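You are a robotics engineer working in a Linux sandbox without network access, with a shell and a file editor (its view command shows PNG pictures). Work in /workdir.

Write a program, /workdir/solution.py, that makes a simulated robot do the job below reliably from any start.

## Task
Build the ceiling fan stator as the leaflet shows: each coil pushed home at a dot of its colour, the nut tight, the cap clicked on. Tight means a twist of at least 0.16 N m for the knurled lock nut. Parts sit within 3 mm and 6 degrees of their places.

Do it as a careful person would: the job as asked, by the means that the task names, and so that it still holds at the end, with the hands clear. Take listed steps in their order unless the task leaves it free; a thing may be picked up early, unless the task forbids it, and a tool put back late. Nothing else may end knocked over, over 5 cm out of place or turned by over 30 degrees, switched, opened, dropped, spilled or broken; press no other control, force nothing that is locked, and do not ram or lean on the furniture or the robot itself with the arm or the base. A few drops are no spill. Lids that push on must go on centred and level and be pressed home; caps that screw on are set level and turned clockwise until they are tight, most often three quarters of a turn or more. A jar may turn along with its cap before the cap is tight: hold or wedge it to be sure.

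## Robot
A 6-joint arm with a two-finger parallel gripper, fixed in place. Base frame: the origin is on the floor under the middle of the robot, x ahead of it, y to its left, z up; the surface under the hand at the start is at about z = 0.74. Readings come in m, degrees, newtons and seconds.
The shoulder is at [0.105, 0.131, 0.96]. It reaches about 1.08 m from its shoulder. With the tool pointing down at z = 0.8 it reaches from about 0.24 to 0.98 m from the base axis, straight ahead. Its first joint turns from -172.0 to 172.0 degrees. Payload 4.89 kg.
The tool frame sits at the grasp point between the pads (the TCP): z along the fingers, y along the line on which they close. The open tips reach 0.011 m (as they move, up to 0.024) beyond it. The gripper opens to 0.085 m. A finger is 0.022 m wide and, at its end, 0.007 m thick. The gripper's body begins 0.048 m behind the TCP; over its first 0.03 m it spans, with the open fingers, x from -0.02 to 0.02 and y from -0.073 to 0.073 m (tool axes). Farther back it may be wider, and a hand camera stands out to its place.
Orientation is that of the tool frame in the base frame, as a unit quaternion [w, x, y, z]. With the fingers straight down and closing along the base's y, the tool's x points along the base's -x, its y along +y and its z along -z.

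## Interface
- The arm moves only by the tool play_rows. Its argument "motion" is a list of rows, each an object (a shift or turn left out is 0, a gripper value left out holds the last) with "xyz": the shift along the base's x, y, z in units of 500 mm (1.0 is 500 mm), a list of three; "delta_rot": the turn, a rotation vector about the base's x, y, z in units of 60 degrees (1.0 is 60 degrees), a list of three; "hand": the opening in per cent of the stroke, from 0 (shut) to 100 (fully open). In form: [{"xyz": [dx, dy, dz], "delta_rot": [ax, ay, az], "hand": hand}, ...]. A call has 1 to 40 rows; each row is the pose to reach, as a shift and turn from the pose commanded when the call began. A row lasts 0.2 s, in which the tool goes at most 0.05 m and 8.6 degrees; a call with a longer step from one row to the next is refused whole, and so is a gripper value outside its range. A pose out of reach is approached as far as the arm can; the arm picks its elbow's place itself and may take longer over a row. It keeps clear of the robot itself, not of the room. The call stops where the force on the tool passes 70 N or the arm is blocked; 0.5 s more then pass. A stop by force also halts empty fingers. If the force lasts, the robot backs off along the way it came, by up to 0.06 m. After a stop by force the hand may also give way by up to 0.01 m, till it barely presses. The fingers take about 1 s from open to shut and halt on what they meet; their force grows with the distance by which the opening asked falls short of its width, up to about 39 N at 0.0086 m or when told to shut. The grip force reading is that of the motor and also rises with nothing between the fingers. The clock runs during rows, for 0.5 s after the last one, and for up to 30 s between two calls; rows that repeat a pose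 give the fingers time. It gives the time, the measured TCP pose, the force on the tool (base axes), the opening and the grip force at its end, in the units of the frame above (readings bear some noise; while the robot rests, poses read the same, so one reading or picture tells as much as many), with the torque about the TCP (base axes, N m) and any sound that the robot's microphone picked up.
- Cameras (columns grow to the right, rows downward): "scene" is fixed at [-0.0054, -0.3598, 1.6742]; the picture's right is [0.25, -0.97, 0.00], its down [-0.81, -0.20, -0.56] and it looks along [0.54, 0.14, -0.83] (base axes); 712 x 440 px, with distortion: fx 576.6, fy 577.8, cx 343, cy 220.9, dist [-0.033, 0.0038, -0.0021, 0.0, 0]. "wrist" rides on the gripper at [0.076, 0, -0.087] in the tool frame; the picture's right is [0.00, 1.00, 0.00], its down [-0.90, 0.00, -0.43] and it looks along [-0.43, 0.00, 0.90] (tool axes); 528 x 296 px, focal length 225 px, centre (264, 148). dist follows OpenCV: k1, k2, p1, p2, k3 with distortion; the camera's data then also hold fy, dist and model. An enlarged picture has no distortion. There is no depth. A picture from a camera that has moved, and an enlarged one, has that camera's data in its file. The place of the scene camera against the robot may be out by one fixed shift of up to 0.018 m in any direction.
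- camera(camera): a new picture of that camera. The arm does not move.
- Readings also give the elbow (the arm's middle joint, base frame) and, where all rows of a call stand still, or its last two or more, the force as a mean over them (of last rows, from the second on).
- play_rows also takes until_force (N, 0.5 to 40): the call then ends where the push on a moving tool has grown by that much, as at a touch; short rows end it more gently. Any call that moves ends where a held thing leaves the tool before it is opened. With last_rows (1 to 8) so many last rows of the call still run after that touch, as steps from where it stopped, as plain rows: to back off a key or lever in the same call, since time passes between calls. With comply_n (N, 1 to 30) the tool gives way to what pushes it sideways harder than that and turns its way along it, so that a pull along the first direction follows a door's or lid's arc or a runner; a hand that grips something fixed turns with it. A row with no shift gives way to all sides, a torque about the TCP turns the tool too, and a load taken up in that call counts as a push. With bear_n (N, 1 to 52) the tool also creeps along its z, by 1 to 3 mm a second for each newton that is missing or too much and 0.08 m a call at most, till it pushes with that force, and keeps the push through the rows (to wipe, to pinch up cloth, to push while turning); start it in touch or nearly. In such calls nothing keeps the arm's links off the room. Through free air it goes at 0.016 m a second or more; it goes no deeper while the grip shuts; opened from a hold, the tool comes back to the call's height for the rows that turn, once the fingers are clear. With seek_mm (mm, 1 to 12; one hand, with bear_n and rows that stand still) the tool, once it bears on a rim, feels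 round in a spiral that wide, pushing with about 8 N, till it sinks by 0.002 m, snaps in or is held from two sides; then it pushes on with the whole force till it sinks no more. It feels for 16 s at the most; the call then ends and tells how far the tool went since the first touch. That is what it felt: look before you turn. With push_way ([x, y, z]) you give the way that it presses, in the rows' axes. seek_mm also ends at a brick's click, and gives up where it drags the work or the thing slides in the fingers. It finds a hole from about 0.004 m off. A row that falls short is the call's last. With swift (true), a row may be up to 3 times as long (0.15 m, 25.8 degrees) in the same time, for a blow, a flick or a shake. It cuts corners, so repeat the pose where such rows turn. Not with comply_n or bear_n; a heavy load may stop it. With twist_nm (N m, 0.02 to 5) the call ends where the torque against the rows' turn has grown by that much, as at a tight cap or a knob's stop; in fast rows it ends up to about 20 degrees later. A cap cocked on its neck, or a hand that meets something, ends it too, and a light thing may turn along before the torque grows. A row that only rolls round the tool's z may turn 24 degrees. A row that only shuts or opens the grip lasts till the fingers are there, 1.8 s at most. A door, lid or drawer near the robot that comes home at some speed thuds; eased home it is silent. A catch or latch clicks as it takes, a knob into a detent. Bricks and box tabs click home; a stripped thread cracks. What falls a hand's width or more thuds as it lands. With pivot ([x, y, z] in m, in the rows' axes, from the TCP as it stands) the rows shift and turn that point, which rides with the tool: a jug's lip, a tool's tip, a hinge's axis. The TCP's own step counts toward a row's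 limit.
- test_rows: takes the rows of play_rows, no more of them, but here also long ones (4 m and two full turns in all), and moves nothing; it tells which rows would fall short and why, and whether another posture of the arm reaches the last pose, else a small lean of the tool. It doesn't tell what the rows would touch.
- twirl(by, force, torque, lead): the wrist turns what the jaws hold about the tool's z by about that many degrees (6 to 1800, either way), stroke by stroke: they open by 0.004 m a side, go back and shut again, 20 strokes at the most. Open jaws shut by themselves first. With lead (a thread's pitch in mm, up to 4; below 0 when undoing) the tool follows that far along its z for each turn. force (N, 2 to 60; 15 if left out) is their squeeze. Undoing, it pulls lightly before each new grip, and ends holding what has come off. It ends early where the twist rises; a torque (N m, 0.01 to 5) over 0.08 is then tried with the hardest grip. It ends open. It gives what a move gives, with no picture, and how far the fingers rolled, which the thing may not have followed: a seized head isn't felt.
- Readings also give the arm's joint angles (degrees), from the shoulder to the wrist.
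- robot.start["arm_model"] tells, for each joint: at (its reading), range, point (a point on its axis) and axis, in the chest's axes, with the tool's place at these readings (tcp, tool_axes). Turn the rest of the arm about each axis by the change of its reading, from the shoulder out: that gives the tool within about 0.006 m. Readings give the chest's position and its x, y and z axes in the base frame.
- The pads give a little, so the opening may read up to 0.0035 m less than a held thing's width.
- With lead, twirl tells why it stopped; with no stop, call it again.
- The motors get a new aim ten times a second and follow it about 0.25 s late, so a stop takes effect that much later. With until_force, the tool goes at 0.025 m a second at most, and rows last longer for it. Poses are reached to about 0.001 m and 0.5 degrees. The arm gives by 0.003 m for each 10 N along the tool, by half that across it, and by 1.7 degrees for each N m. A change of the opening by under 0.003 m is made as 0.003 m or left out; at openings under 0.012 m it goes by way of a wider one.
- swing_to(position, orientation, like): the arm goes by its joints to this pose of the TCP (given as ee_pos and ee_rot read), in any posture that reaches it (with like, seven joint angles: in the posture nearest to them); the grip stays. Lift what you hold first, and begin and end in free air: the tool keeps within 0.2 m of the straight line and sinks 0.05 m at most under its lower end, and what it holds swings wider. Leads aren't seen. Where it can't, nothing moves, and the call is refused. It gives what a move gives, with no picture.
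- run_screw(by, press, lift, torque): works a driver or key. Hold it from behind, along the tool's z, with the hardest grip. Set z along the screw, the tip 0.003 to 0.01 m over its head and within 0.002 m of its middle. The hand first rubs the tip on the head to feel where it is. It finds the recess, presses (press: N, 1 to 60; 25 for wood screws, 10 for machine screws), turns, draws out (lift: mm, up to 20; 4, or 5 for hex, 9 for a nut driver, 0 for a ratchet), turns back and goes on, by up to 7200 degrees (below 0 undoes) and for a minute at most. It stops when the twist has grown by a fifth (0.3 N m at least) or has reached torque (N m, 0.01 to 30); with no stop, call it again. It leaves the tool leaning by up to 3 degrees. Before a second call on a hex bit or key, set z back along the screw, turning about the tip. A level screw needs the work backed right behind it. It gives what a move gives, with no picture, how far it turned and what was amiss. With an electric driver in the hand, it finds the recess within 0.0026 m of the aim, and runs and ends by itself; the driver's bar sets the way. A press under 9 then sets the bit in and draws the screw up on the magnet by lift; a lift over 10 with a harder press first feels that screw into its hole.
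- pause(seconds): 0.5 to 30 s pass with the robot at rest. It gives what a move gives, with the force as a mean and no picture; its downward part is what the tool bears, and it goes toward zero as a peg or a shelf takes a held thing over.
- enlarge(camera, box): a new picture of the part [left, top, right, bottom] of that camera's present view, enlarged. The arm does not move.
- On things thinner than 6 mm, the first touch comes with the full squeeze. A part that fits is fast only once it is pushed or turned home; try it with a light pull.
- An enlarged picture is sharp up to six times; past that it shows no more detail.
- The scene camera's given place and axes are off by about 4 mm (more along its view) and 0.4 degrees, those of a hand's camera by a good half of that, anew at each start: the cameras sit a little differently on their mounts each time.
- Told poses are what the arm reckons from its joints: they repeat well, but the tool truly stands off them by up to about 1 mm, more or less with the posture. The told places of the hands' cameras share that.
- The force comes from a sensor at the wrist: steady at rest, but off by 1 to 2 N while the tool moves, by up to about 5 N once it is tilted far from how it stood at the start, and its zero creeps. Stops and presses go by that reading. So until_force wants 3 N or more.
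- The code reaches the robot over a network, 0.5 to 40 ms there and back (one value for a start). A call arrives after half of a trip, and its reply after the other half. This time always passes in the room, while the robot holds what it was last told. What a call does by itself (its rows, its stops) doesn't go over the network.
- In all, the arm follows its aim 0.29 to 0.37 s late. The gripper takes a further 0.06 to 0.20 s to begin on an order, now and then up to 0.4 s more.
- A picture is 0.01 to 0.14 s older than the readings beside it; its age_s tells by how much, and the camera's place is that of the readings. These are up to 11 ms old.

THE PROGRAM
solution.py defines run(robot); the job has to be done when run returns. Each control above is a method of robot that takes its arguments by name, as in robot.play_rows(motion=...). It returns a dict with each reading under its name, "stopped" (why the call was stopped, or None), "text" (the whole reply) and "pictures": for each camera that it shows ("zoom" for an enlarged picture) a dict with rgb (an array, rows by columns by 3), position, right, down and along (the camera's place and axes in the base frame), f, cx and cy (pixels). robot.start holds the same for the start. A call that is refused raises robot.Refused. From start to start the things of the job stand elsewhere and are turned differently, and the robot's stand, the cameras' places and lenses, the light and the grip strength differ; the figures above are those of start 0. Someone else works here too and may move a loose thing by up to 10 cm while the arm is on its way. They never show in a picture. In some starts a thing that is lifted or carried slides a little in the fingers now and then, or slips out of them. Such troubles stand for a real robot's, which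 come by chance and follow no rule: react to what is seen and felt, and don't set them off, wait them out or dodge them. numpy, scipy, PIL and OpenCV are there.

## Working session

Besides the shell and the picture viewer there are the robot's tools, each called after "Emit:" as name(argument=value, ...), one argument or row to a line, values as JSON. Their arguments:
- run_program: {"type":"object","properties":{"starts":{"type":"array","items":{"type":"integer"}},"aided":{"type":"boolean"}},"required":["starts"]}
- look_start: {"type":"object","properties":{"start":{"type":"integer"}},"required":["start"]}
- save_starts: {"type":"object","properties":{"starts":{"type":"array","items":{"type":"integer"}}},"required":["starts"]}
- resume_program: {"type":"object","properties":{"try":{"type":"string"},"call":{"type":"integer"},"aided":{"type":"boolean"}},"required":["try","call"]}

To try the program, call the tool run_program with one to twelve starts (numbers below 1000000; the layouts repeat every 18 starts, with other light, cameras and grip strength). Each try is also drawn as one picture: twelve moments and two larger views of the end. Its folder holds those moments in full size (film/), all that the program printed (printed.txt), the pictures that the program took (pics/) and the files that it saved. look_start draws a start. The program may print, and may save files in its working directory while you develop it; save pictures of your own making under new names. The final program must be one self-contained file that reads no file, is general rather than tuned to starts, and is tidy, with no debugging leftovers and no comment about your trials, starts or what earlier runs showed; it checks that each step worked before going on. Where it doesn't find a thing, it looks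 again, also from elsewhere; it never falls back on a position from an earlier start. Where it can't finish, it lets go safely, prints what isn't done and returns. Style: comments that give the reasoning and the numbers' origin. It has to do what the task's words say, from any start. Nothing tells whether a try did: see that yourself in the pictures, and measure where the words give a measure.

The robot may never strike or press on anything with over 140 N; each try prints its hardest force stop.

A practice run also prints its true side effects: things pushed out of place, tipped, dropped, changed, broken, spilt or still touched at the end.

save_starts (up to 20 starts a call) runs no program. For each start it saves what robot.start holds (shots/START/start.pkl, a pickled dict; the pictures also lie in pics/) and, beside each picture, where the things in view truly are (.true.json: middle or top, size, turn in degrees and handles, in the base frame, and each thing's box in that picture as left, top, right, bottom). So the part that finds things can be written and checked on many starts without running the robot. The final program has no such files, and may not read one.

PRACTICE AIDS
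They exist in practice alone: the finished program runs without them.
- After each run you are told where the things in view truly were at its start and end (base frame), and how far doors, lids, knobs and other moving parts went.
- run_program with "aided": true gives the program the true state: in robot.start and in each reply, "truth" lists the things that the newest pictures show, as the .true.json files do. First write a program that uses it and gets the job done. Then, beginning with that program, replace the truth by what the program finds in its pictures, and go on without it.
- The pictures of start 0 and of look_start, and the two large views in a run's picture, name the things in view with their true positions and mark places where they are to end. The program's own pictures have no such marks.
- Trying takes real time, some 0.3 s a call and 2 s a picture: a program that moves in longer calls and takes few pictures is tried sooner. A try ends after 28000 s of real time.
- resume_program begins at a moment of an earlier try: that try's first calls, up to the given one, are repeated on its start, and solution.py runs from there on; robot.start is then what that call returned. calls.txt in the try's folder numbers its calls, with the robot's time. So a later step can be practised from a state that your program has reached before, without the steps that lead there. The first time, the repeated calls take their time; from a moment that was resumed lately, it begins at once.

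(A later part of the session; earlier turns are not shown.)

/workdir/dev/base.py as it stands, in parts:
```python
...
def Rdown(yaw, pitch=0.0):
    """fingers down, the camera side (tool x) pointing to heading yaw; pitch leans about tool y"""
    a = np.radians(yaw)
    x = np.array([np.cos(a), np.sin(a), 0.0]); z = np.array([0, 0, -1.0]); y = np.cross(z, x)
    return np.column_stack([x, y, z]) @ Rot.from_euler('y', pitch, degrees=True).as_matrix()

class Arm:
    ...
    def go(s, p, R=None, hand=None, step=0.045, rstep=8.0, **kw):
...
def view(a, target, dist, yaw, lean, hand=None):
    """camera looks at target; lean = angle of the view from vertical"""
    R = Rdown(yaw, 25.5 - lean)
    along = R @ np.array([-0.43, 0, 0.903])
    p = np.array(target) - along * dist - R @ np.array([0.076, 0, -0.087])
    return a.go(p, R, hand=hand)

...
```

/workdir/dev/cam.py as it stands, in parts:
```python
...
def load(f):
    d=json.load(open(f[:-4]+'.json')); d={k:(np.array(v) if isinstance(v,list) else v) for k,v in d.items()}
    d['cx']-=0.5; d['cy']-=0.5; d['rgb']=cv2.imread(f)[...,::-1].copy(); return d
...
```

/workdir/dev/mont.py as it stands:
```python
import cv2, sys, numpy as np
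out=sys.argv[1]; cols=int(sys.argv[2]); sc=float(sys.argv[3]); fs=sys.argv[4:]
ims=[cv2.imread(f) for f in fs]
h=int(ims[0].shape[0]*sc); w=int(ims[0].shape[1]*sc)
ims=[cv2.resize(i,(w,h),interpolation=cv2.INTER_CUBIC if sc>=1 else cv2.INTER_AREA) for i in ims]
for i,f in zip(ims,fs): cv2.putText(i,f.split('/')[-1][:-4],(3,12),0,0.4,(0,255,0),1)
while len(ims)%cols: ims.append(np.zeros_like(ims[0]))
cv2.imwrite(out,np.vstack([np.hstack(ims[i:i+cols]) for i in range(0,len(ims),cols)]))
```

```bash
cd /workdir; d=$(ls -d runs/* | tail -1); echo $d; head -20 $d/printed.txt; tail -2 $d/calls.txt; python3 dev/mont.py pics/a.png 4 0.75 $(ls $d/pics/*.png | tail -n +3)
```

```text
runs/008_start0
t 0.001 0.78 -0.4
t 0.002 0.71 -2.6
t 0.003 0.99 -6.5
-t 0.001 -0.07 -2.5
-t 0.002 -0.0 -7.5
-t 0.003 0.14 -7.6
z 0.001 0.3 -0.6
z 0.002 0.3 -3.0
z 0.003 0.4 -5.9
-z 0.001 0.4 -1.2
-z 0.002 0.4 -4.7
-z 0.003 0.4 -7.2
home 24.4 [0.6364, -0.2685, 0.8226] [5.0, 4.1, -0.9] [0.04, -0.05, 0.02] 0.0221 38.2 None []
cup down 36.2 [0.4209, -0.5703, 0.7758] [-0.3, -0.5, -0.1] [0.07, -0.02, 0.03] 0.0713 0.0 None []
grip 38.0 [0.421, -0.5703, 0.7771] [-0.5, -0.5, 2.7] [0.18, -0.09, 0.02] 0.0551 38.6 None ['mean force: [-0.3, 0.24, 2.35]']
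    joint cup [0.594, -0.311, 0.894] 126.0 0 [0.889, 0.9]
in 46.3 [0.5937, -0.3113, 0.841] [-0.7, -0.1, 1.2] [0.0, -0.11, 0.01] 0.0551 38.3 stopped in row 20: the force on the tool changed by as much as was asked; the commanded pose now lies on the row's line, as far along as the tool got ["stopped in row 20: the force on the tool changed by as much as was asked; the commanded pose now lies on the row's line, as far along as the tool got"]
bottom at 0.8170849737787081
    joint cup [0.594, -0.311, 0.821] 125.0 0 [0.816, 0.827]
spacer down 51.2 [0.5482, -0.433, 0.784] [-0.6, -0.4, 0.2] [0.05, -0.11, 0.01] 0.038 0.0 None []
70 98.0 s play_rows
71 98.0 s enlarge
```

View /workdir/pics/a.png

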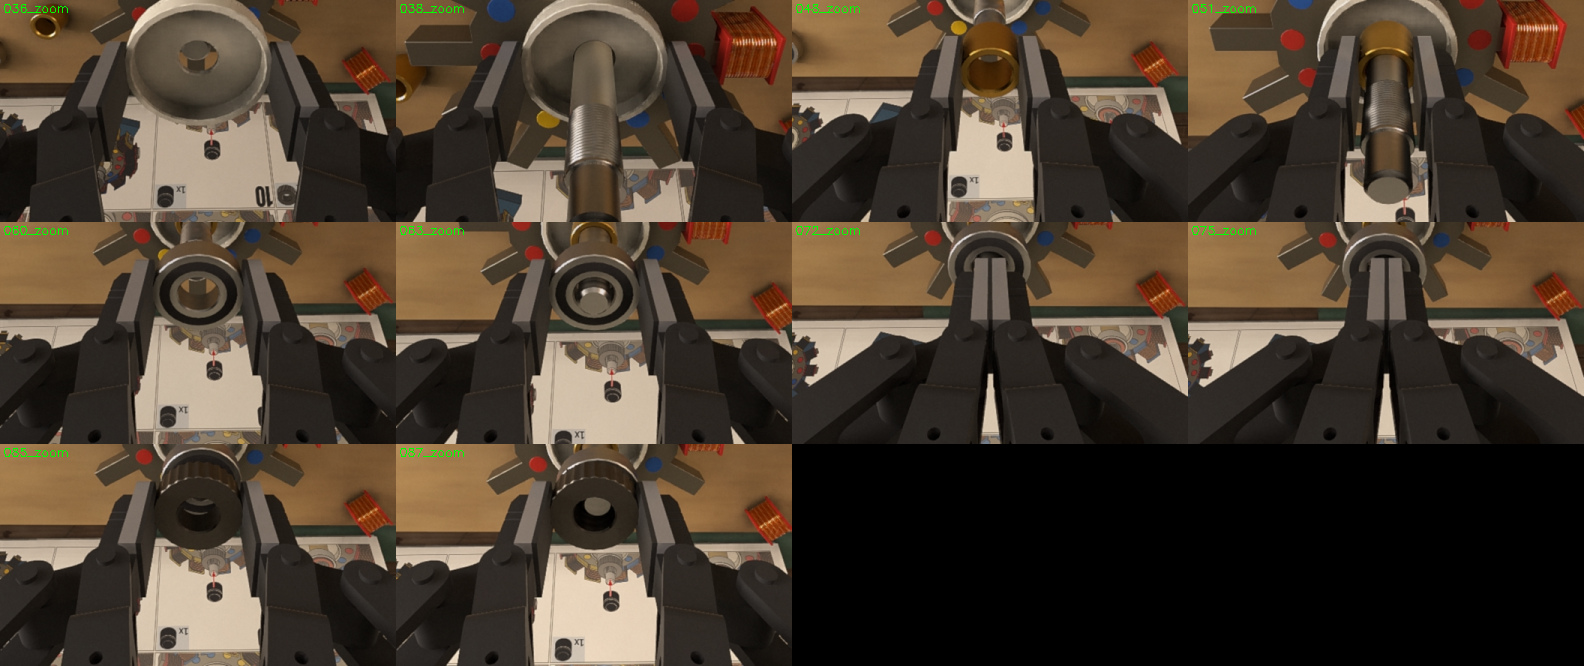

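```bash
cd /workdir
python3 - <<'EOF'
import json,numpy as np
import matplotlib
EOF
python3 - <<'EOF'
import json,numpy as np,cv2
im=np.full((700,1300,3),255,np.uint8)
def P(u,v): return (int(600+u*1400),int(330+v*1400))
cv2.rectangle(im,P(-.31,-.125),P(.31,.165),(0,150,200),1); cv2.circle(im,P(0,0),105,(0,0,0),1)
U=np.array([1,1])/2**.5;V=np.array([-1,1])/2**.5
for i in range(18):
    t={}
    for c in ('scene','wrist'):
        for th in json.load(open(f'/workdir/shots/{i}/pics/000_{c}.true.json'))['things']: t[(th['name'],tuple(th['centre']))]=th
    w=[th for th in t.values() if 'washer' in th['name']][0]; s=np.array(w['centre'][:2])+[.2017,.1725]
    cs=[np.array(th['centre'][:2]) for th in t.values() if 'coil' in th['name']]
    print(i,s.round(3),'min gap',round(min(np.linalg.norm(a-b) for j,a in enumerate(cs) for b in cs[:j]),3),'max r',round(max(np.linalg.norm(a) for a in cs),3))
    for th in t.values():
        d=np.array(th['centre'][:2])-s; u,v=d@U,d@V
        col={'red':(0,0,255),'yel':(0,200,220),'blu':(255,0,0),'joi':(150,150,150),'sha':(0,100,0),'fib':(0,0,0)}[th['name'][:3]]
        cv2.circle(im,P(u,v),5,col,-1 if th['tilt']==0 else 1)
        if th['tilt'] or abs(v-.02)>.135 or abs(u)>.3: cv2.putText(im,str(i),(P(u,v)[0]+5,P(u,v)[1]),0,.4,col,1)
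cv2.imwrite('/workdir/pics/a.png',im)
EOF
```

```text
0 [ 0.594 -0.312] min gap 0.049 max r 0.897
1 [ 0.594 -0.242] min gap 0.046 max r 0.885
2 [ 0.7   -0.206] min gap 0.043 max r 0.967
3 [ 0.736 -0.312] min gap 0.056 max r 1.025
4 [ 0.594 -0.383] min gap 0.045 max r 0.905
5 [ 0.701 -0.418] min gap 0.055 max r 1.031
6 [ 0.771 -0.276] min gap 0.039 max r 1.023
7 [ 0.7   -0.348] min gap 0.045 max r 0.984
8 [ 0.594 -0.242] min gap 0.045 max r 0.843
9 [ 0.665 -0.242] min gap 0.043 max r 0.946
10 [ 0.665 -0.242] min gap 0.048 max r 0.956
11 [ 0.771 -0.348] min gap 0.039 max r 1.076
12 [ 0.701 -0.276] min gap 0.039 max r 0.953
13 [ 0.63  -0.276] min gap 0.048 max r 0.874
14 [ 0.594 -0.312] min gap 0.045 max r 0.855
15 [ 0.736 -0.312] min gap 0.048 max r 1.013
16 [ 0.665 -0.242] min gap 0.052 max r 0.928
17 [ 0.63  -0.348] min gap 0.047 max r 0.909Traceback (most recent call last):
  File "<stdin>", line 2, in <module>
ModuleNotFoundError: No module named 'matplotlib'
```

View /workdir/pics/a.png

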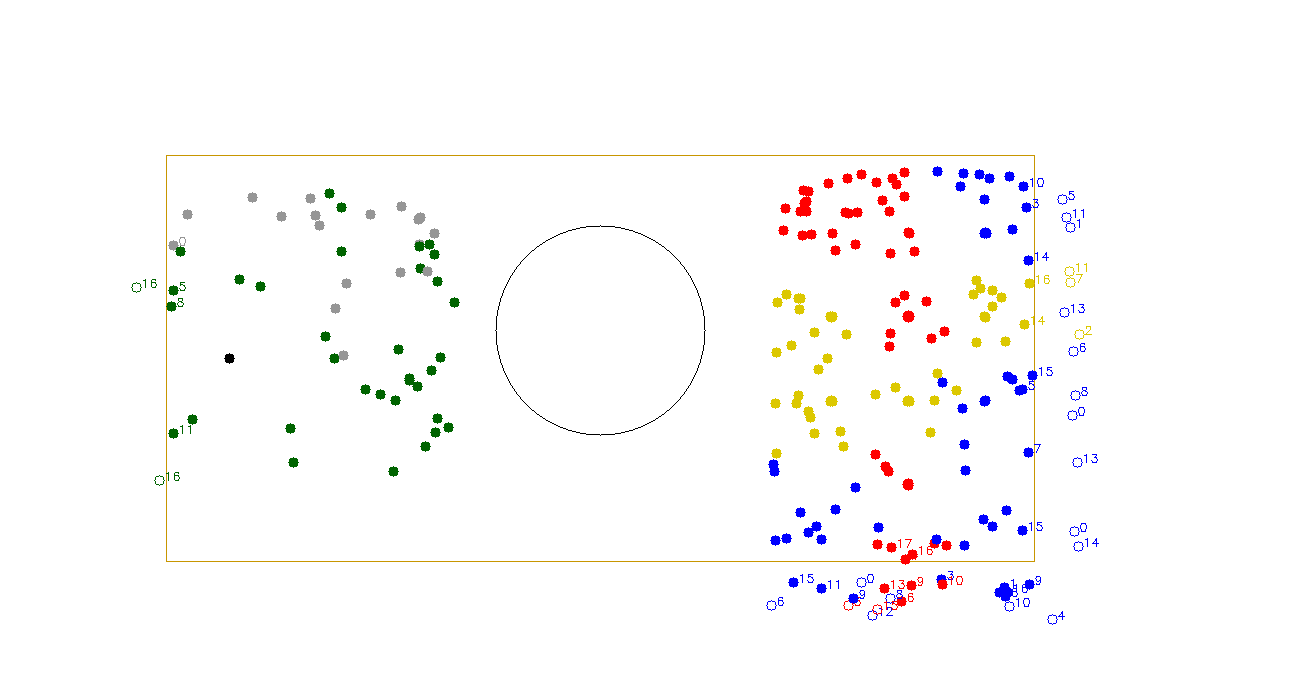

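```bash
cd /workdir; cat dev/base.py > solution.py; cat >> solution.py <<'EOF'

def run(robot):
    a = Arm(robot); log = []
    T = {(t['name'], tuple(t['centre'])): t for t in robot.start['truth']}
    w = [t for t in T.values() if 'washer' in t['name']][0]
    c = np.array([w['centre'][0] + .2017, w['centre'][1] + .1725, 0.816])
    U = np.array([1, 1, 0]) / 2**.5; V = np.array([-1, 1, 0]) / 2**.5
    def snap(tag, box=None):
        r = robot.camera(camera='wrist') if box is None else robot.enlarge(camera='wrist', box=box)
        p = list(r['pictures'].values())[0]
        for t in r['truth']: T[(t['name'], tuple(t['centre']))] = t
        log.append((tag, p, a.last['ee_pos'], a.last['ee_rot'], a.last['joint angles']))
    def pair(tag, cam, R, base, box):
        for s in (-.5, .5):
            a.go(cam + R[:, 1] * base * s - R @ np.array([0.076, 0, -0.087]), R); snap(tag, box)
    def at(u, v, z): return np.array([c[0], c[1], z]) + U * u + V * v
    hd = np.degrees(np.arctan2(c[1], c[0])) + 180
    pair('over', at(0, 0, 1.25) - 0.2 * c * [1, 1, 0] / np.linalg.norm(c[:2]), Rdown(hd), 0.08, None)
    for d, h, l, k in ((.30, hd + 55, 25, 2.3), (.19, hd, 10, 1.5), (.24, hd - 55, 25, 1.9)):
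        view(a, c, d, h, l); snap('stator', [264 - 264 / k, 148 - 148 / k, 264 + 264 / k, 148 + 148 / k])
    pair('parts', at(-0.22, 0.14, 1.08), Rdown(135), 0.05, [88, 0, 440, 198])
    pair('coils', at(0.23, 0.16, 1.08), Rdown(135), 0.05, [88, 0, 440, 198])
    things = list(T.values())
    odd = [t for t in things if t['tilt'] and ('coil' in t['name'] or 'shaft' in t['name'])][:3]
    odd += [t for t in things if 'red coil' in t['name']][:1] + [t for t in things if 'yellow coil' in t['name']][:1]
    for t in odd:
        X = np.array(t['centre']); r = np.linalg.norm(X[:2]); h = np.degrees(np.arctan2(X[1], X[0])) + 180
        lean = 25 if r < 0.9 else 35 if r < 1 else 45
        R = Rdown(h, 25.5 - lean); al = R @ np.array([-0.43, 0, 0.903])
        pair(('near', t['name'], tuple(X)), X - al * 0.23, R, 0.04, [264 - 106, 148 - 59, 264 + 106, 148 + 59])
    r = robot.camera(camera='scene')
    for t in r['truth']: T[(t['name'], tuple(t['centre']))] = t
    pickle.dump(dict(log=log, truth=list(T.values()), c=c, start=robot.start), open('data.pkl', 'wb'))
EOF
```

```text
(no output)
```

Emit:
run_program(
  starts=[0,16,11,6],
  aided=true,
)

```text
start 0: the program ran to its end; ended at 32 s after 39 calls; force stops 0; side effects: none; picture: runs/009_start0/film.png
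truly, at the start (base frame, m): red coil middle [0.767, -0.279, 0.766], turned 87.0 degrees; red coil middle [0.817, -0.235, 0.766], turned 82.0 degrees; yellow coil middle [0.793, -0.101, 0.766], turned -75.0 degrees; yellow coil middle [0.694, -0.182, 0.766], turned 48.0 degrees; blue coil middle [0.732, 0.03, 0.751], turned 118.0 degrees; blue coil middle [0.789, -0.03, 0.751], turned -121.0 degrees; red coil middle [0.672, -0.078, 0.766], turned -135.0 degrees; red coil middle [0.739, -0.163, 0.766], turned -113.0 degrees; yellow coil middle [0.664, -0.139, 0.766], turned 78.0 degrees; yellow coil middle [0.714, -0.12, 0.766], turned -45.0 degrees; blue coil middle [0.878, -0.182, 0.766], turned 7.0 degrees; blue coil middle [0.598, -0.052, 0.76], turned 87.0 degrees; joint cup middle [0.421, -0.57, 0.757], turned 126.0 degrees; shaft spacer middle [0.548, -0.433, 0.762], turned -78.0 degrees; shaft bearing middle [0.525, -0.504, 0.757], turned -135.0 degrees; fibre washer middle [0.392, -0.484, 0.763], turned -135.0 degrees
truly, at the end (base frame, m): red coil middle [0.767, -0.279, 0.766], turned 87.0 degrees; red coil middle [0.817, -0.235, 0.766], turned 82.0 degrees; yellow coil middle [0.793, -0.101, 0.766], turned -75.0 degrees; yellow coil middle [0.694, -0.182, 0.766], turned 48.0 degrees; blue coil middle [0.732, 0.03, 0.751], turned 118.0 degrees; blue coil middle [0.789, -0.03, 0.751], turned -121.0 degrees; red coil middle [0.672, -0.078, 0.766], turned -135.0 degrees; red coil middle [0.739, -0.163, 0.766], turned -113.0 degrees; yellow coil middle [0.664, -0.139, 0.766], turned 78.0 degrees; yellow coil middle [0.714, -0.12, 0.766], turned -45.0 degrees; blue coil middle [0.878, -0.182, 0.766], turned 7.0 degrees; blue coil middle [0.598, -0.052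, 0.76], turned 87.0 degrees; joint cup middle [0.421, -0.57, 0.757], turned 126.0 degrees; shaft spacer middle [0.548, -0.433, 0.762], turned -78.0 degrees; shaft bearing middle [0.525, -0.504, 0.757], turned -135.0 degrees; fibre washer middle [0.392, -0.484, 0.763], turned -135.0 degrees

start 16: the program ran to its end; ended at 32 s after 35 calls; force stops 0; side effects: none; picture: runs/009_start16/film.png
truly, at the start (base frame, m): red coil middle [0.826, -0.2, 0.766], turned 36.0 degrees; red coil middle [0.879, -0.176, 0.766], turned -97.0 degrees; yellow coil middle [0.905, -0.048, 0.766], turned 1.0 degrees; yellow coil middle [0.772, -0.132, 0.766], turned -78.0 degrees; blue coil middle [0.738, 0.097, 0.754], turned -87.0 degrees; blue coil middle [0.846, 0.001, 0.766], turned -89.0 degrees; red coil middle [0.709, 0.03, 0.766], turned 9.0 degrees; red coil middle [0.844, -0.091, 0.766], turned -168.0 degrees; yellow coil middle [0.727, -0.105, 0.766], turned 28.0 degrees; yellow coil middle [0.785, -0.05, 0.766], turned -45.0 degrees; blue coil middle [0.919, -0.132, 0.766], turned -3.0 degrees; blue coil middle [0.675, -0.033, 0.766], turned 114.0 degrees; joint cup middle [0.522, -0.358, 0.757], turned 79.0 degrees; shaft spacer middle [0.452, -0.497, 0.751], turned 134.0 degrees; shaft bearing middle [0.366, -0.388, 0.755], turned 17.0 degrees; fibre washer middle [0.463, -0.414, 0.763], turned -135.0 degrees
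truly, at the end (base frame, m): red coil middle [0.826, -0.2, 0.766], turned 36.0 degrees; red coil middle [0.879, -0.176, 0.766], turned -97.0 degrees; yellow coil middle [0.905, -0.048, 0.766], turned 1.0 degrees; yellow coil middle [0.772, -0.132, 0.766], turned -78.0 degrees; blue coil middle [0.738, 0.097, 0.754], turned -87.0 degrees; blue coil middle [0.846, 0.001, 0.766], turned -89.0 degrees; red coil middle [0.709, 0.03, 0.766], turned 9.0 degrees; red coil middle [0.844, -0.091, 0.766], turned -168.0 degrees; yellow coil middle [0.727, -0.105, 0.766], turned 28.0 degrees; yellow coil middle [0.785, -0.05, 0.766], turned -45.0 degrees; blue coil middle [0.919, -0.132, 0.766], turned -3.0 degrees; blue coil middle [0.676, -0.033, 0.766], turned 114.0 degrees; joint cup middle [0.522, -0.358, 0.757], turned 79.0 degrees; shaft bearing middle [0.367, -0.388, 0.755], turned 17.0 degrees; fibre washer middle [0.463, -0.414, 0.763], turned -135.0 degrees; knurled lock nut middle [0.44, -0.325, 0.758], turned -42.0 degrees

start 11: the program ran to its end; ended at 27 s after 35 calls; force stops 0; side effects: none; picture: runs/009_start11/film.png
truly, at the start (base frame, m): red coil middle [0.921, -0.293, 0.766], turned 38.0 degrees; red coil middle [0.976, -0.241, 0.766], turned -45.0 degrees; yellow coil middle [1.037, -0.14, 0.751], turned 147.0 degrees; yellow coil middle [0.894, -0.237, 0.766], turned -135.0 degrees; blue coil middle [0.84, -0.013, 0.754], turned -166.0 degrees; blue coil middle [0.917, -0.148, 0.766], turned -27.0 degrees; red coil middle [0.845, -0.13, 0.766], turned -1.0 degrees; red coil middle [0.933, -0.198, 0.766], turned -135.0 degrees; yellow coil middle [0.822, -0.222, 0.766], turned 6.0 degrees; yellow coil middle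 [0.877, -0.176, 0.766], turned -60.0 degrees; blue coil middle [1.063, -0.169, 0.751], turned 131.0 degrees; blue coil middle [0.752, -0.105, 0.754], turned -79.0 degrees; joint cup middle [0.682, -0.542, 0.757], turned -64.0 degrees; shaft spacer middle [0.503, -0.511, 0.762], turned -151.0 degrees; shaft bearing middle [0.713, -0.454, 0.757], turned 85.0 degrees; fibre washer middle [0.569, -0.52, 0.763], turned -135.0 degrees
truly, at the end (base frame, m): red coil middle [0.921, -0.293, 0.766], turned 38.0 degrees; red coil middle [0.976, -0.241, 0.766], turned -45.0 degrees; yellow coil middle [1.037, -0.14, 0.751], turned 147.0 degrees; yellow coil middle [0.894, -0.237, 0.766], turned -135.0 degrees; blue coil middle [0.84, -0.013, 0.754], turned -166.0 degrees; blue coil middle [0.917, -0.148, 0.766], turned -27.0 degrees; red coil middle [0.845, -0.13, 0.766], turned -1.0 degrees; red coil middle [0.933, -0.198, 0.766], turned -135.0 degrees; yellow coil middle [0.822, -0.222, 0.766], turned 6.0 degrees; yellow coil middle [0.877, -0.176, 0.766], turned -60.0 degrees; blue coil middle [1.063, -0.169, 0.751], turned 131.0 degrees; blue coil middle [0.752, -0.105, 0.754], turned -79.0 degrees; joint cup middle [0.682, -0.542, 0.757], turned -64.0 degrees; shaft spacer middle [0.503, -0.511, 0.762], turned -151.0 degrees; shaft bearing middle [0.713, -0.454, 0.757], turned 85.0 degrees; fibre washer middle [0.569, -0.52, 0.763], turned -135.0 degrees

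start 6: the program ran to its end; ended at 30 s after 35 calls; force stops 0; side effects: none; picture: runs/009_start6/film.png
truly, at the start (base frame, m): red coil middle [0.96, -0.206, 0.766], turned 128.0 degrees; red coil middle [0.976, -0.17, 0.766], turned -45.0 degrees; yellow coil middle [0.989, -0.098, 0.766], turned 84.0 degrees; yellow coil middle [0.888, -0.191, 0.766], turned -8.0 degrees; blue coil middle [0.841, 0.063, 0.754], turned 100.0 degrees; blue coil middle [0.999, -0.026, 0.751], turned -166.0 degrees; red coil middle [0.786, 0.013, 0.754], turned -59.0 degrees; red coil middle [0.933, -0.127, 0.766], turned -135.0 degrees; yellow coil middle [0.852, -0.124, 0.766], turned -45.0 degrees; yellow coil middle [0.891, -0.085, 0.766], turned -45.0 degrees; blue coil middle [1.015, -0.131, 0.766], turned -45.0 degrees; blue coil middle [0.718, -0.051, 0.751], turned -122.0 degrees; joint cup middle [0.737, -0.424, 0.757], turned 161.0 degrees; shaft spacer middle [0.595, -0.309, 0.762], turned -126.0 degrees; shaft bearing middle [0.665, -0.341, 0.757], turned 148.0 degrees; fibre washer middle [0.569, -0.449, 0.763], turned -135.0 degrees
truly, at the end (base frame, m): red coil middle [0.96, -0.206, 0.766], turned 128.0 degrees; red coil middle [0.976, -0.17, 0.766], turned -45.0 degrees; yellow coil middle [0.989, -0.098, 0.766], turned 84.0 degrees; yellow coil middle [0.888, -0.191, 0.766], turned -8.0 degrees; blue coil middle [0.841, 0.063, 0.754], turned 100.0 degrees; blue coil middle [0.999, -0.026, 0.751], turned -166.0 degrees; red coil middle [0.786, 0.013, 0.754], turned -59.0 degrees; red coil middle [0.933, -0.127, 0.766], turned -135.0 degrees; yellow coil middle [0.852, -0.124, 0.766], turned -45.0 degrees; yellow coil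 middle [0.891, -0.085, 0.766], turned -45.0 degrees; blue coil middle [1.015, -0.131, 0.766], turned -45.0 degrees; blue coil middle [0.718, -0.051, 0.751], turned -122.0 degrees; shaft spacer middle [0.595, -0.309, 0.762], turned -126.0 degrees; fibre washer middle [0.569, -0.449, 0.763], turned -135.0 degrees; knurled lock nut middle [0.561, -0.362, 0.758], turned -19.0 degrees; shaft cap middle [0.505, -0.44, 0.761], turned 81.0 degrees
```

```bash
cd /workdir; ls runs/*/data.pkl
```

```text
runs/009_start0/data.pkl
runs/009_start11/data.pkl
runs/009_start16/data.pkl
runs/009_start6/data.pkl
```

```bash
cd /workdir
cat > dev/data.py <<'EOF'
import pickle,glob,numpy as np,cv2
def get(s):
    f=sorted(glob.glob(f'/workdir/runs/*_start{s}/data.pkl'))[-1]
    return pickle.load(open(f,'rb'))
def grid(ims,cols,sc=1):
    ims=[cv2.resize(np.ascontiguousarray(i if i.ndim==3 else np.dstack([i]*3)),None,fx=sc,fy=sc,interpolation=cv2.INTER_AREA if sc<1 else cv2.INTER_NEAREST) for i in ims]
    h=max(i.shape[0] for i in ims); w=max(i.shape[1] for i in ims)
    ims=[cv2.copyMakeBorder(i,0,h-i.shape[0],0,w-i.shape[1],0) for i in ims]
    while len(ims)%cols: ims.append(np.zeros_like(ims[0]))
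    return np.vstack([np.hstack(ims[i:i+cols]) for i in range(0,len(ims),cols)])
def save(ims,cols,sc=1,f='/workdir/pics/a.png'): cv2.imwrite(f,grid(ims,cols,sc)[...,::-1])
EOF
cd dev; python3 - <<'EOF'
from data import *
ims=[]
for s in (0,16,11,6):
    d=get(s); L=d['log']
    ims+=[L[i][1]['rgb'] for i in (0,5,7,9)]
save(ims,4,0.8)
for t in get(0)['truth']+get(11)['truth']+get(16)['truth']:
    if 'coil' not in t['name'] and 'shaft' not in t['name']: print(t['name'],t['centre'],t['size'],t['yaw'],t['foot_top_z'])
EOF
```

```text
joint cup [0.421, -0.57, 0.757] [0.056, 0.056, 0.011] 126.0 [0.752, 0.763]
fibre washer [0.392, -0.484, 0.763] [0.028, 0.028, 0.002] -135.0 [0.762, 0.764]
joint cup [0.682, -0.542, 0.757] [0.056, 0.056, 0.011] -64.0 [0.752, 0.763]
fibre washer [0.569, -0.52, 0.763] [0.028, 0.028, 0.002] -135.0 [0.762, 0.764]
joint cup [0.522, -0.358, 0.757] [0.056, 0.056, 0.011] 79.0 [0.752, 0.763]
fibre washer [0.463, -0.414, 0.763] [0.028, 0.028, 0.002] -135.0 [0.762, 0.764]
```

View /workdir/pics/a.png

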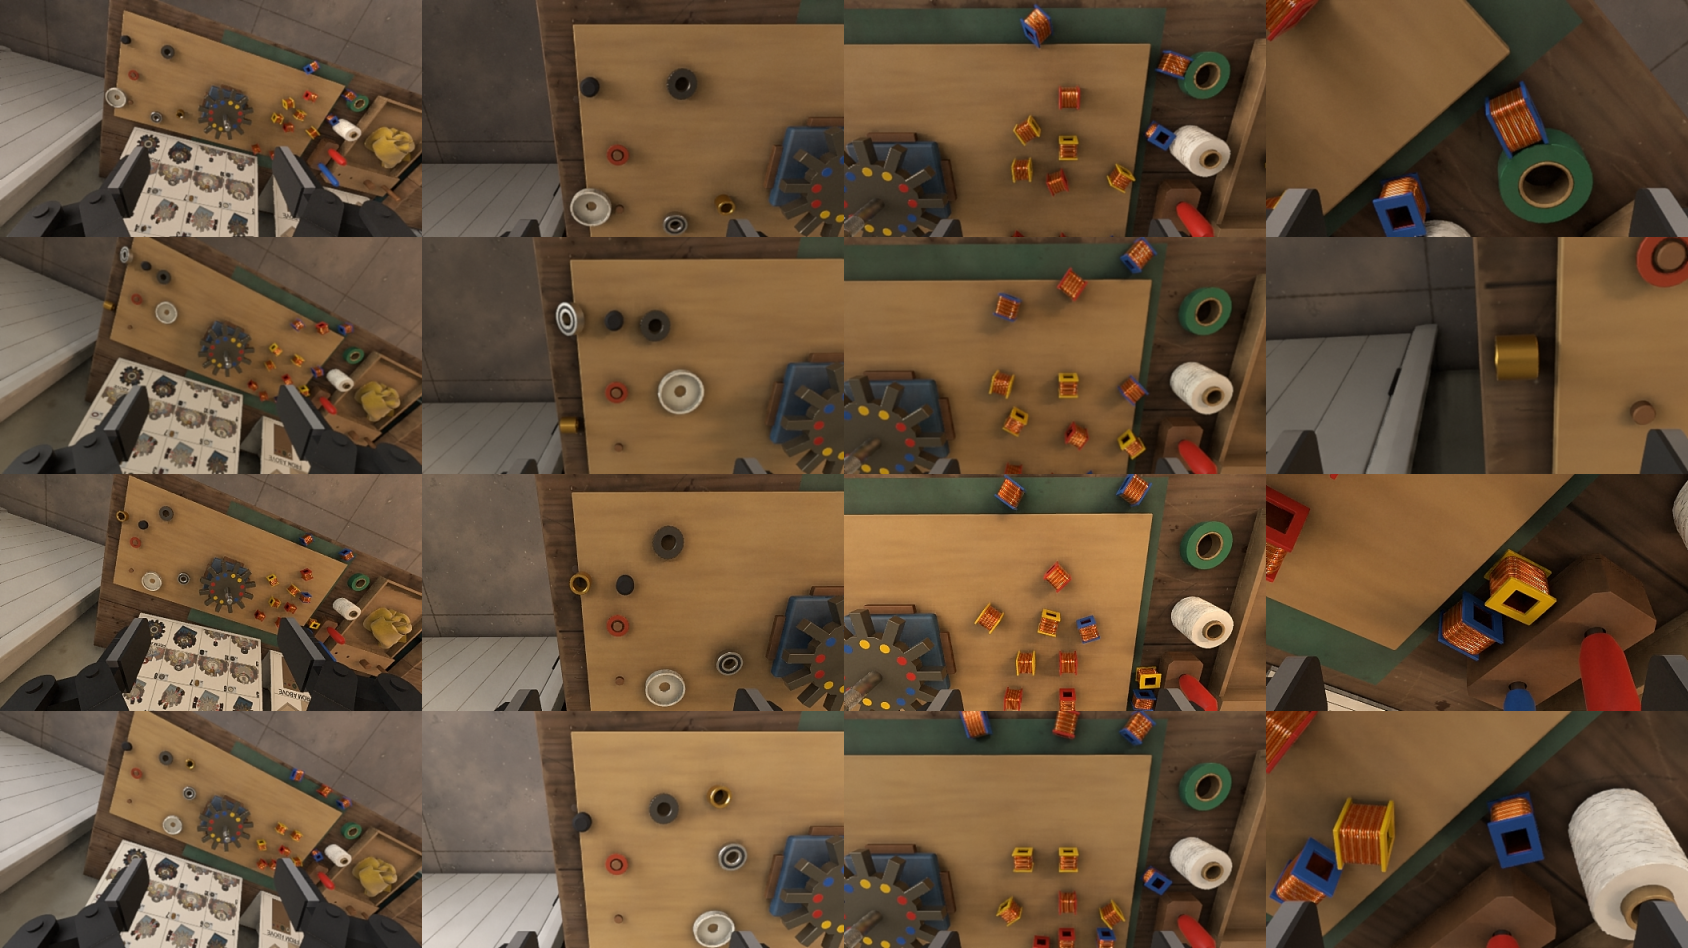

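```bash
mkdir -p /workdir/src; cd /workdir; cat > src/10_geometry.py <<'EOF'
# ---------------------------------------------------------------- geometry
UP = np.array([0.0, 0.0, 1.0])


def unit(v):
    v = np.asarray(v, float)
    return v / np.linalg.norm(v, axis=-1, keepdims=True)


def turn(axis, degrees):
    """Rotation matrix about an axis."""
    return Rotation.from_rotvec(unit(axis) * np.radians(degrees)).as_matrix()


def level(heading):
    """Horizontal unit vector with this compass heading (degrees from the base's x)."""
    return np.array([np.cos(np.radians(heading)), np.sin(np.radians(heading)), 0.0])


def heading_of(v):
    return float(np.degrees(np.arctan2(v[1], v[0])))


def angle_between(a, b):
    return float(np.degrees(np.arccos(np.clip(unit(a) @ unit(b), -1, 1))))


def turn_between(Ra, Rb):
    """Rotation vector (degrees, base axes) that takes orientation Ra to Rb."""
    return Rotation.from_matrix(Rb @ Ra.T).as_rotvec(degrees=True)


def tool_down(heading, tilt=0.0):
    """Fingers down, camera side toward `heading`; a positive tilt swings the fingers away
    from the camera side, so the camera dips and looks more level."""
    x = level(heading)
    return np.column_stack([x, np.cross(-UP, x), -UP]) @ turn([0, 1, 0], -tilt)


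def frame_on(z, hint=(1.0, 0.3, 0.1)):
    """A rotation matrix whose third column is z and whose first is nearest to `hint`."""
    z = unit(z)
    x = unit(np.asarray(hint, float) - z * (z @ hint))
    return np.column_stack([x, np.cross(z, x), z])


class Pose:
    """A rigid frame: origin p and axes in the columns of R."""

    def __init__(self, p, R):
        self.p, self.R = np.array(p, float), np.array(R, float)

    def __mul__(self, other):
        return Pose(self.p + self.R @ other.p, self.R @ other.R)

    def inverse(self):
        return Pose(-self.R.T @ self.p, self.R.T)

    def to_world(self, points):
        return np.asarray(points) @ self.R.T + self.p

    def to_local(self, points):
        return (np.asarray(points) - self.p) @ self.R

    def shifted(self, by):
        return Pose(self.p + by, self.R)

    def nudged(self, x):
        """Shifted by x[:3] and turned by the rotation vector x[3:], both in its own axes."""
        return self * Pose(x[:3], Rotation.from_rotvec(x[3:6]).as_matrix())


EOF
cat > src/00_head.py <<'EOF'
import cv2
import numpy as np
from scipy import ndimage
from scipy.optimize import least_squares
from scipy.spatial import cKDTree
from scipy.spatial.transform import Rotation

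EOF
cat > src/20_picture.py <<'EOF'
# ---------------------------------------------------------------- pictures
class Picture:
    """A picture with its camera model. `mount` corrects the told pose of the camera."""

    def __init__(self, data, mount=np.zeros(6)):
        self.rgb = np.ascontiguousarray(data["rgb"])
        axes = np.column_stack([data["right"], data["down"], data["along"]])
        self.told = Pose(data["position"], Rotation.from_matrix(axes).as_matrix())
        self.pose = self.told.nudged(mount)
        self.f = np.array([data["f"], data.get("fy", data["f"])], float)
        # The told centre counts from a pixel's corner, array indices from its middle.
        self.centre = np.array([data["cx"], data["cy"]], float) - 0.5
        self.dist = np.asarray(data.get("dist", np.zeros(5)), float)

    def project(self, points):
        local = self.pose.to_local(points)
        xy = local[..., :2] / np.maximum(local[..., 2:], 1e-3)
        if self.dist.any():
            r2 = np.minimum((xy ** 2).sum(-1, keepdims=True), 2.0)
            xy = xy * (1 + self.dist[0] * r2 + self.dist[1] * r2 ** 2)
        return xy * self.f + self.centre

    def ray(self, pixels):
        xy = (np.asarray(pixels, float) - self.centre) / self.f
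        return np.concatenate([xy, np.ones_like(xy[..., :1])], -1) @ self.pose.R.T

    def on_level(self, pixels, z):
        ray = self.ray(pixels)
        return self.pose.p + ray * (z - self.pose.p[2]) / ray[..., 2:]

    def shows(self, points, margin=0):
        uv = self.project(points)
        size = np.array(self.rgb.shape[1::-1])
        return ((uv >= margin) & (uv <= size - 1 - margin)).all(-1)

    def sample(self, image, points):
        """Values of `image` (same size as the picture) where a 2-D array of points projects."""
        uv = self.project(points).astype(np.float32)
        return cv2.remap(image, uv, None, cv2.INTER_LINEAR, borderMode=cv2.BORDER_CONSTANT)


def stereo_cloud(left, right, near, far):
    """Points and their colours from two pictures taken side by side, for depths near..far."""
    base = right.pose.p - left.pose.p
    x = unit(base)
    z = unit(left.pose.R[:, 2] - x * (x @ left.pose.R[:, 2]))
    R = np.column_stack([x, np.cross(z, x), z])
    f, fb = left.f[0], left.f[0] * np.linalg.norm(base)
    count = int(np.ceil((fb / near - fb / far) / 16)) * 16
    rows, cols = left.rgb.shape[:2]
    # Both pictures are redrawn with the common axes R, so that a point keeps its row. The
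    # margin lets the matcher work up to the picture's edge.
    u, v = np.meshgrid(np.arange(-count, cols + count) - left.centre[0], np.arange(rows) - left.centre[1])
    views, seen = [], []
    for picture, shift in ((left, 0.0), (right, fb / far)):
        points = picture.pose.p + np.dstack([(u - shift) / f, v / f, np.ones_like(u)]) @ R.T
        views.append(picture.sample(cv2.GaussianBlur(picture.rgb, (0, 0), 0.7), points))
        seen.append(picture.shows(points, 2))
    matcher = cv2.StereoSGBM_create(0, count, 5, P1=400, P2=3200, preFilterCap=31, uniquenessRatio=8,
                                    mode=cv2.STEREO_SGBM_MODE_SGBM_3WAY)
    forth = matcher.compute(views[0], views[1]) / 16.0
    back = matcher.compute(views[1][:, ::-1].copy(), views[0][:, ::-1].copy())[:, ::-1] / 16.0
    # Keep matches that both directions agree on and that form a patch of some size.
    other = np.clip(np.rint(np.arange(u.shape[1]) - forth).astype(int), 0, u.shape[1] - 1)
    good = (forth > 0) & seen[0] & np.take_along_axis(seen[1], other, 1)
    good &= np.abs(np.take_along_axis(back, other, 1) - forth) <= 1.0
    patches = np.where(good, forth * 16, -16).astype(np.int16)
    cv2.filterSpeckles(patches, -16, 80, 12)
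    good &= patches > 0
    depth = fb / (forth[good] + fb / far)
    local = np.column_stack([u[good] / f, v[good] / f, np.ones(good.sum())]) * depth[:, None]
    return left.pose.p + local @ R.T, views[0][good]


EOF
cat > build.sh <<'EOF'
#!/bin/bash
cd /workdir; cat src/[0-8]*.py > dev/sol.py; cat src/*.py > solution.py
EOF
chmod +x build.sh; ./build.sh; cd dev; cat >> data.py <<'EOF'
def hview(pic,P,lo=0.73,hi=0.83):
    uv=np.rint(pic.project(P)).astype(int); h,w=pic.rgb.shape[:2]; ok=(uv>=0).all(1)&(uv[:,0]<w)&(uv[:,1]<h)
    g=np.zeros((h,w),np.uint8); m=np.zeros((h,w),bool); g[uv[ok,1],uv[ok,0]]=np.clip((P[ok,2]-lo)/(hi-lo)*255,0,255); m[uv[ok,1],uv[ok,0]]=1
    return cv2.applyColorMap(g,cv2.COLORMAP_TURBO)[...,::-1]*m[...,None].astype(np.uint8)
EOF
python3 - <<'EOF'
from data import *
from sol import *
import time
ims=[]
for s in (0,16,11,6):
    d=get(s); L=d['log']
    for i,n,f,hi in ((0,.2,.9,1.0),(5,.15,.5,.83),(7,.15,.5,.83),(9,.11,.33,.83)):
        a,b=Picture(L[i][1]),Picture(L[i+1][1]); t=time.time()
        P,C=stereo_cloud(a,b,n,f); ims.append(hview(a,P,.73,hi))
print(time.time()-t)
save(ims,4,0.8)
EOF
```

```text
0.14359211921691895
```

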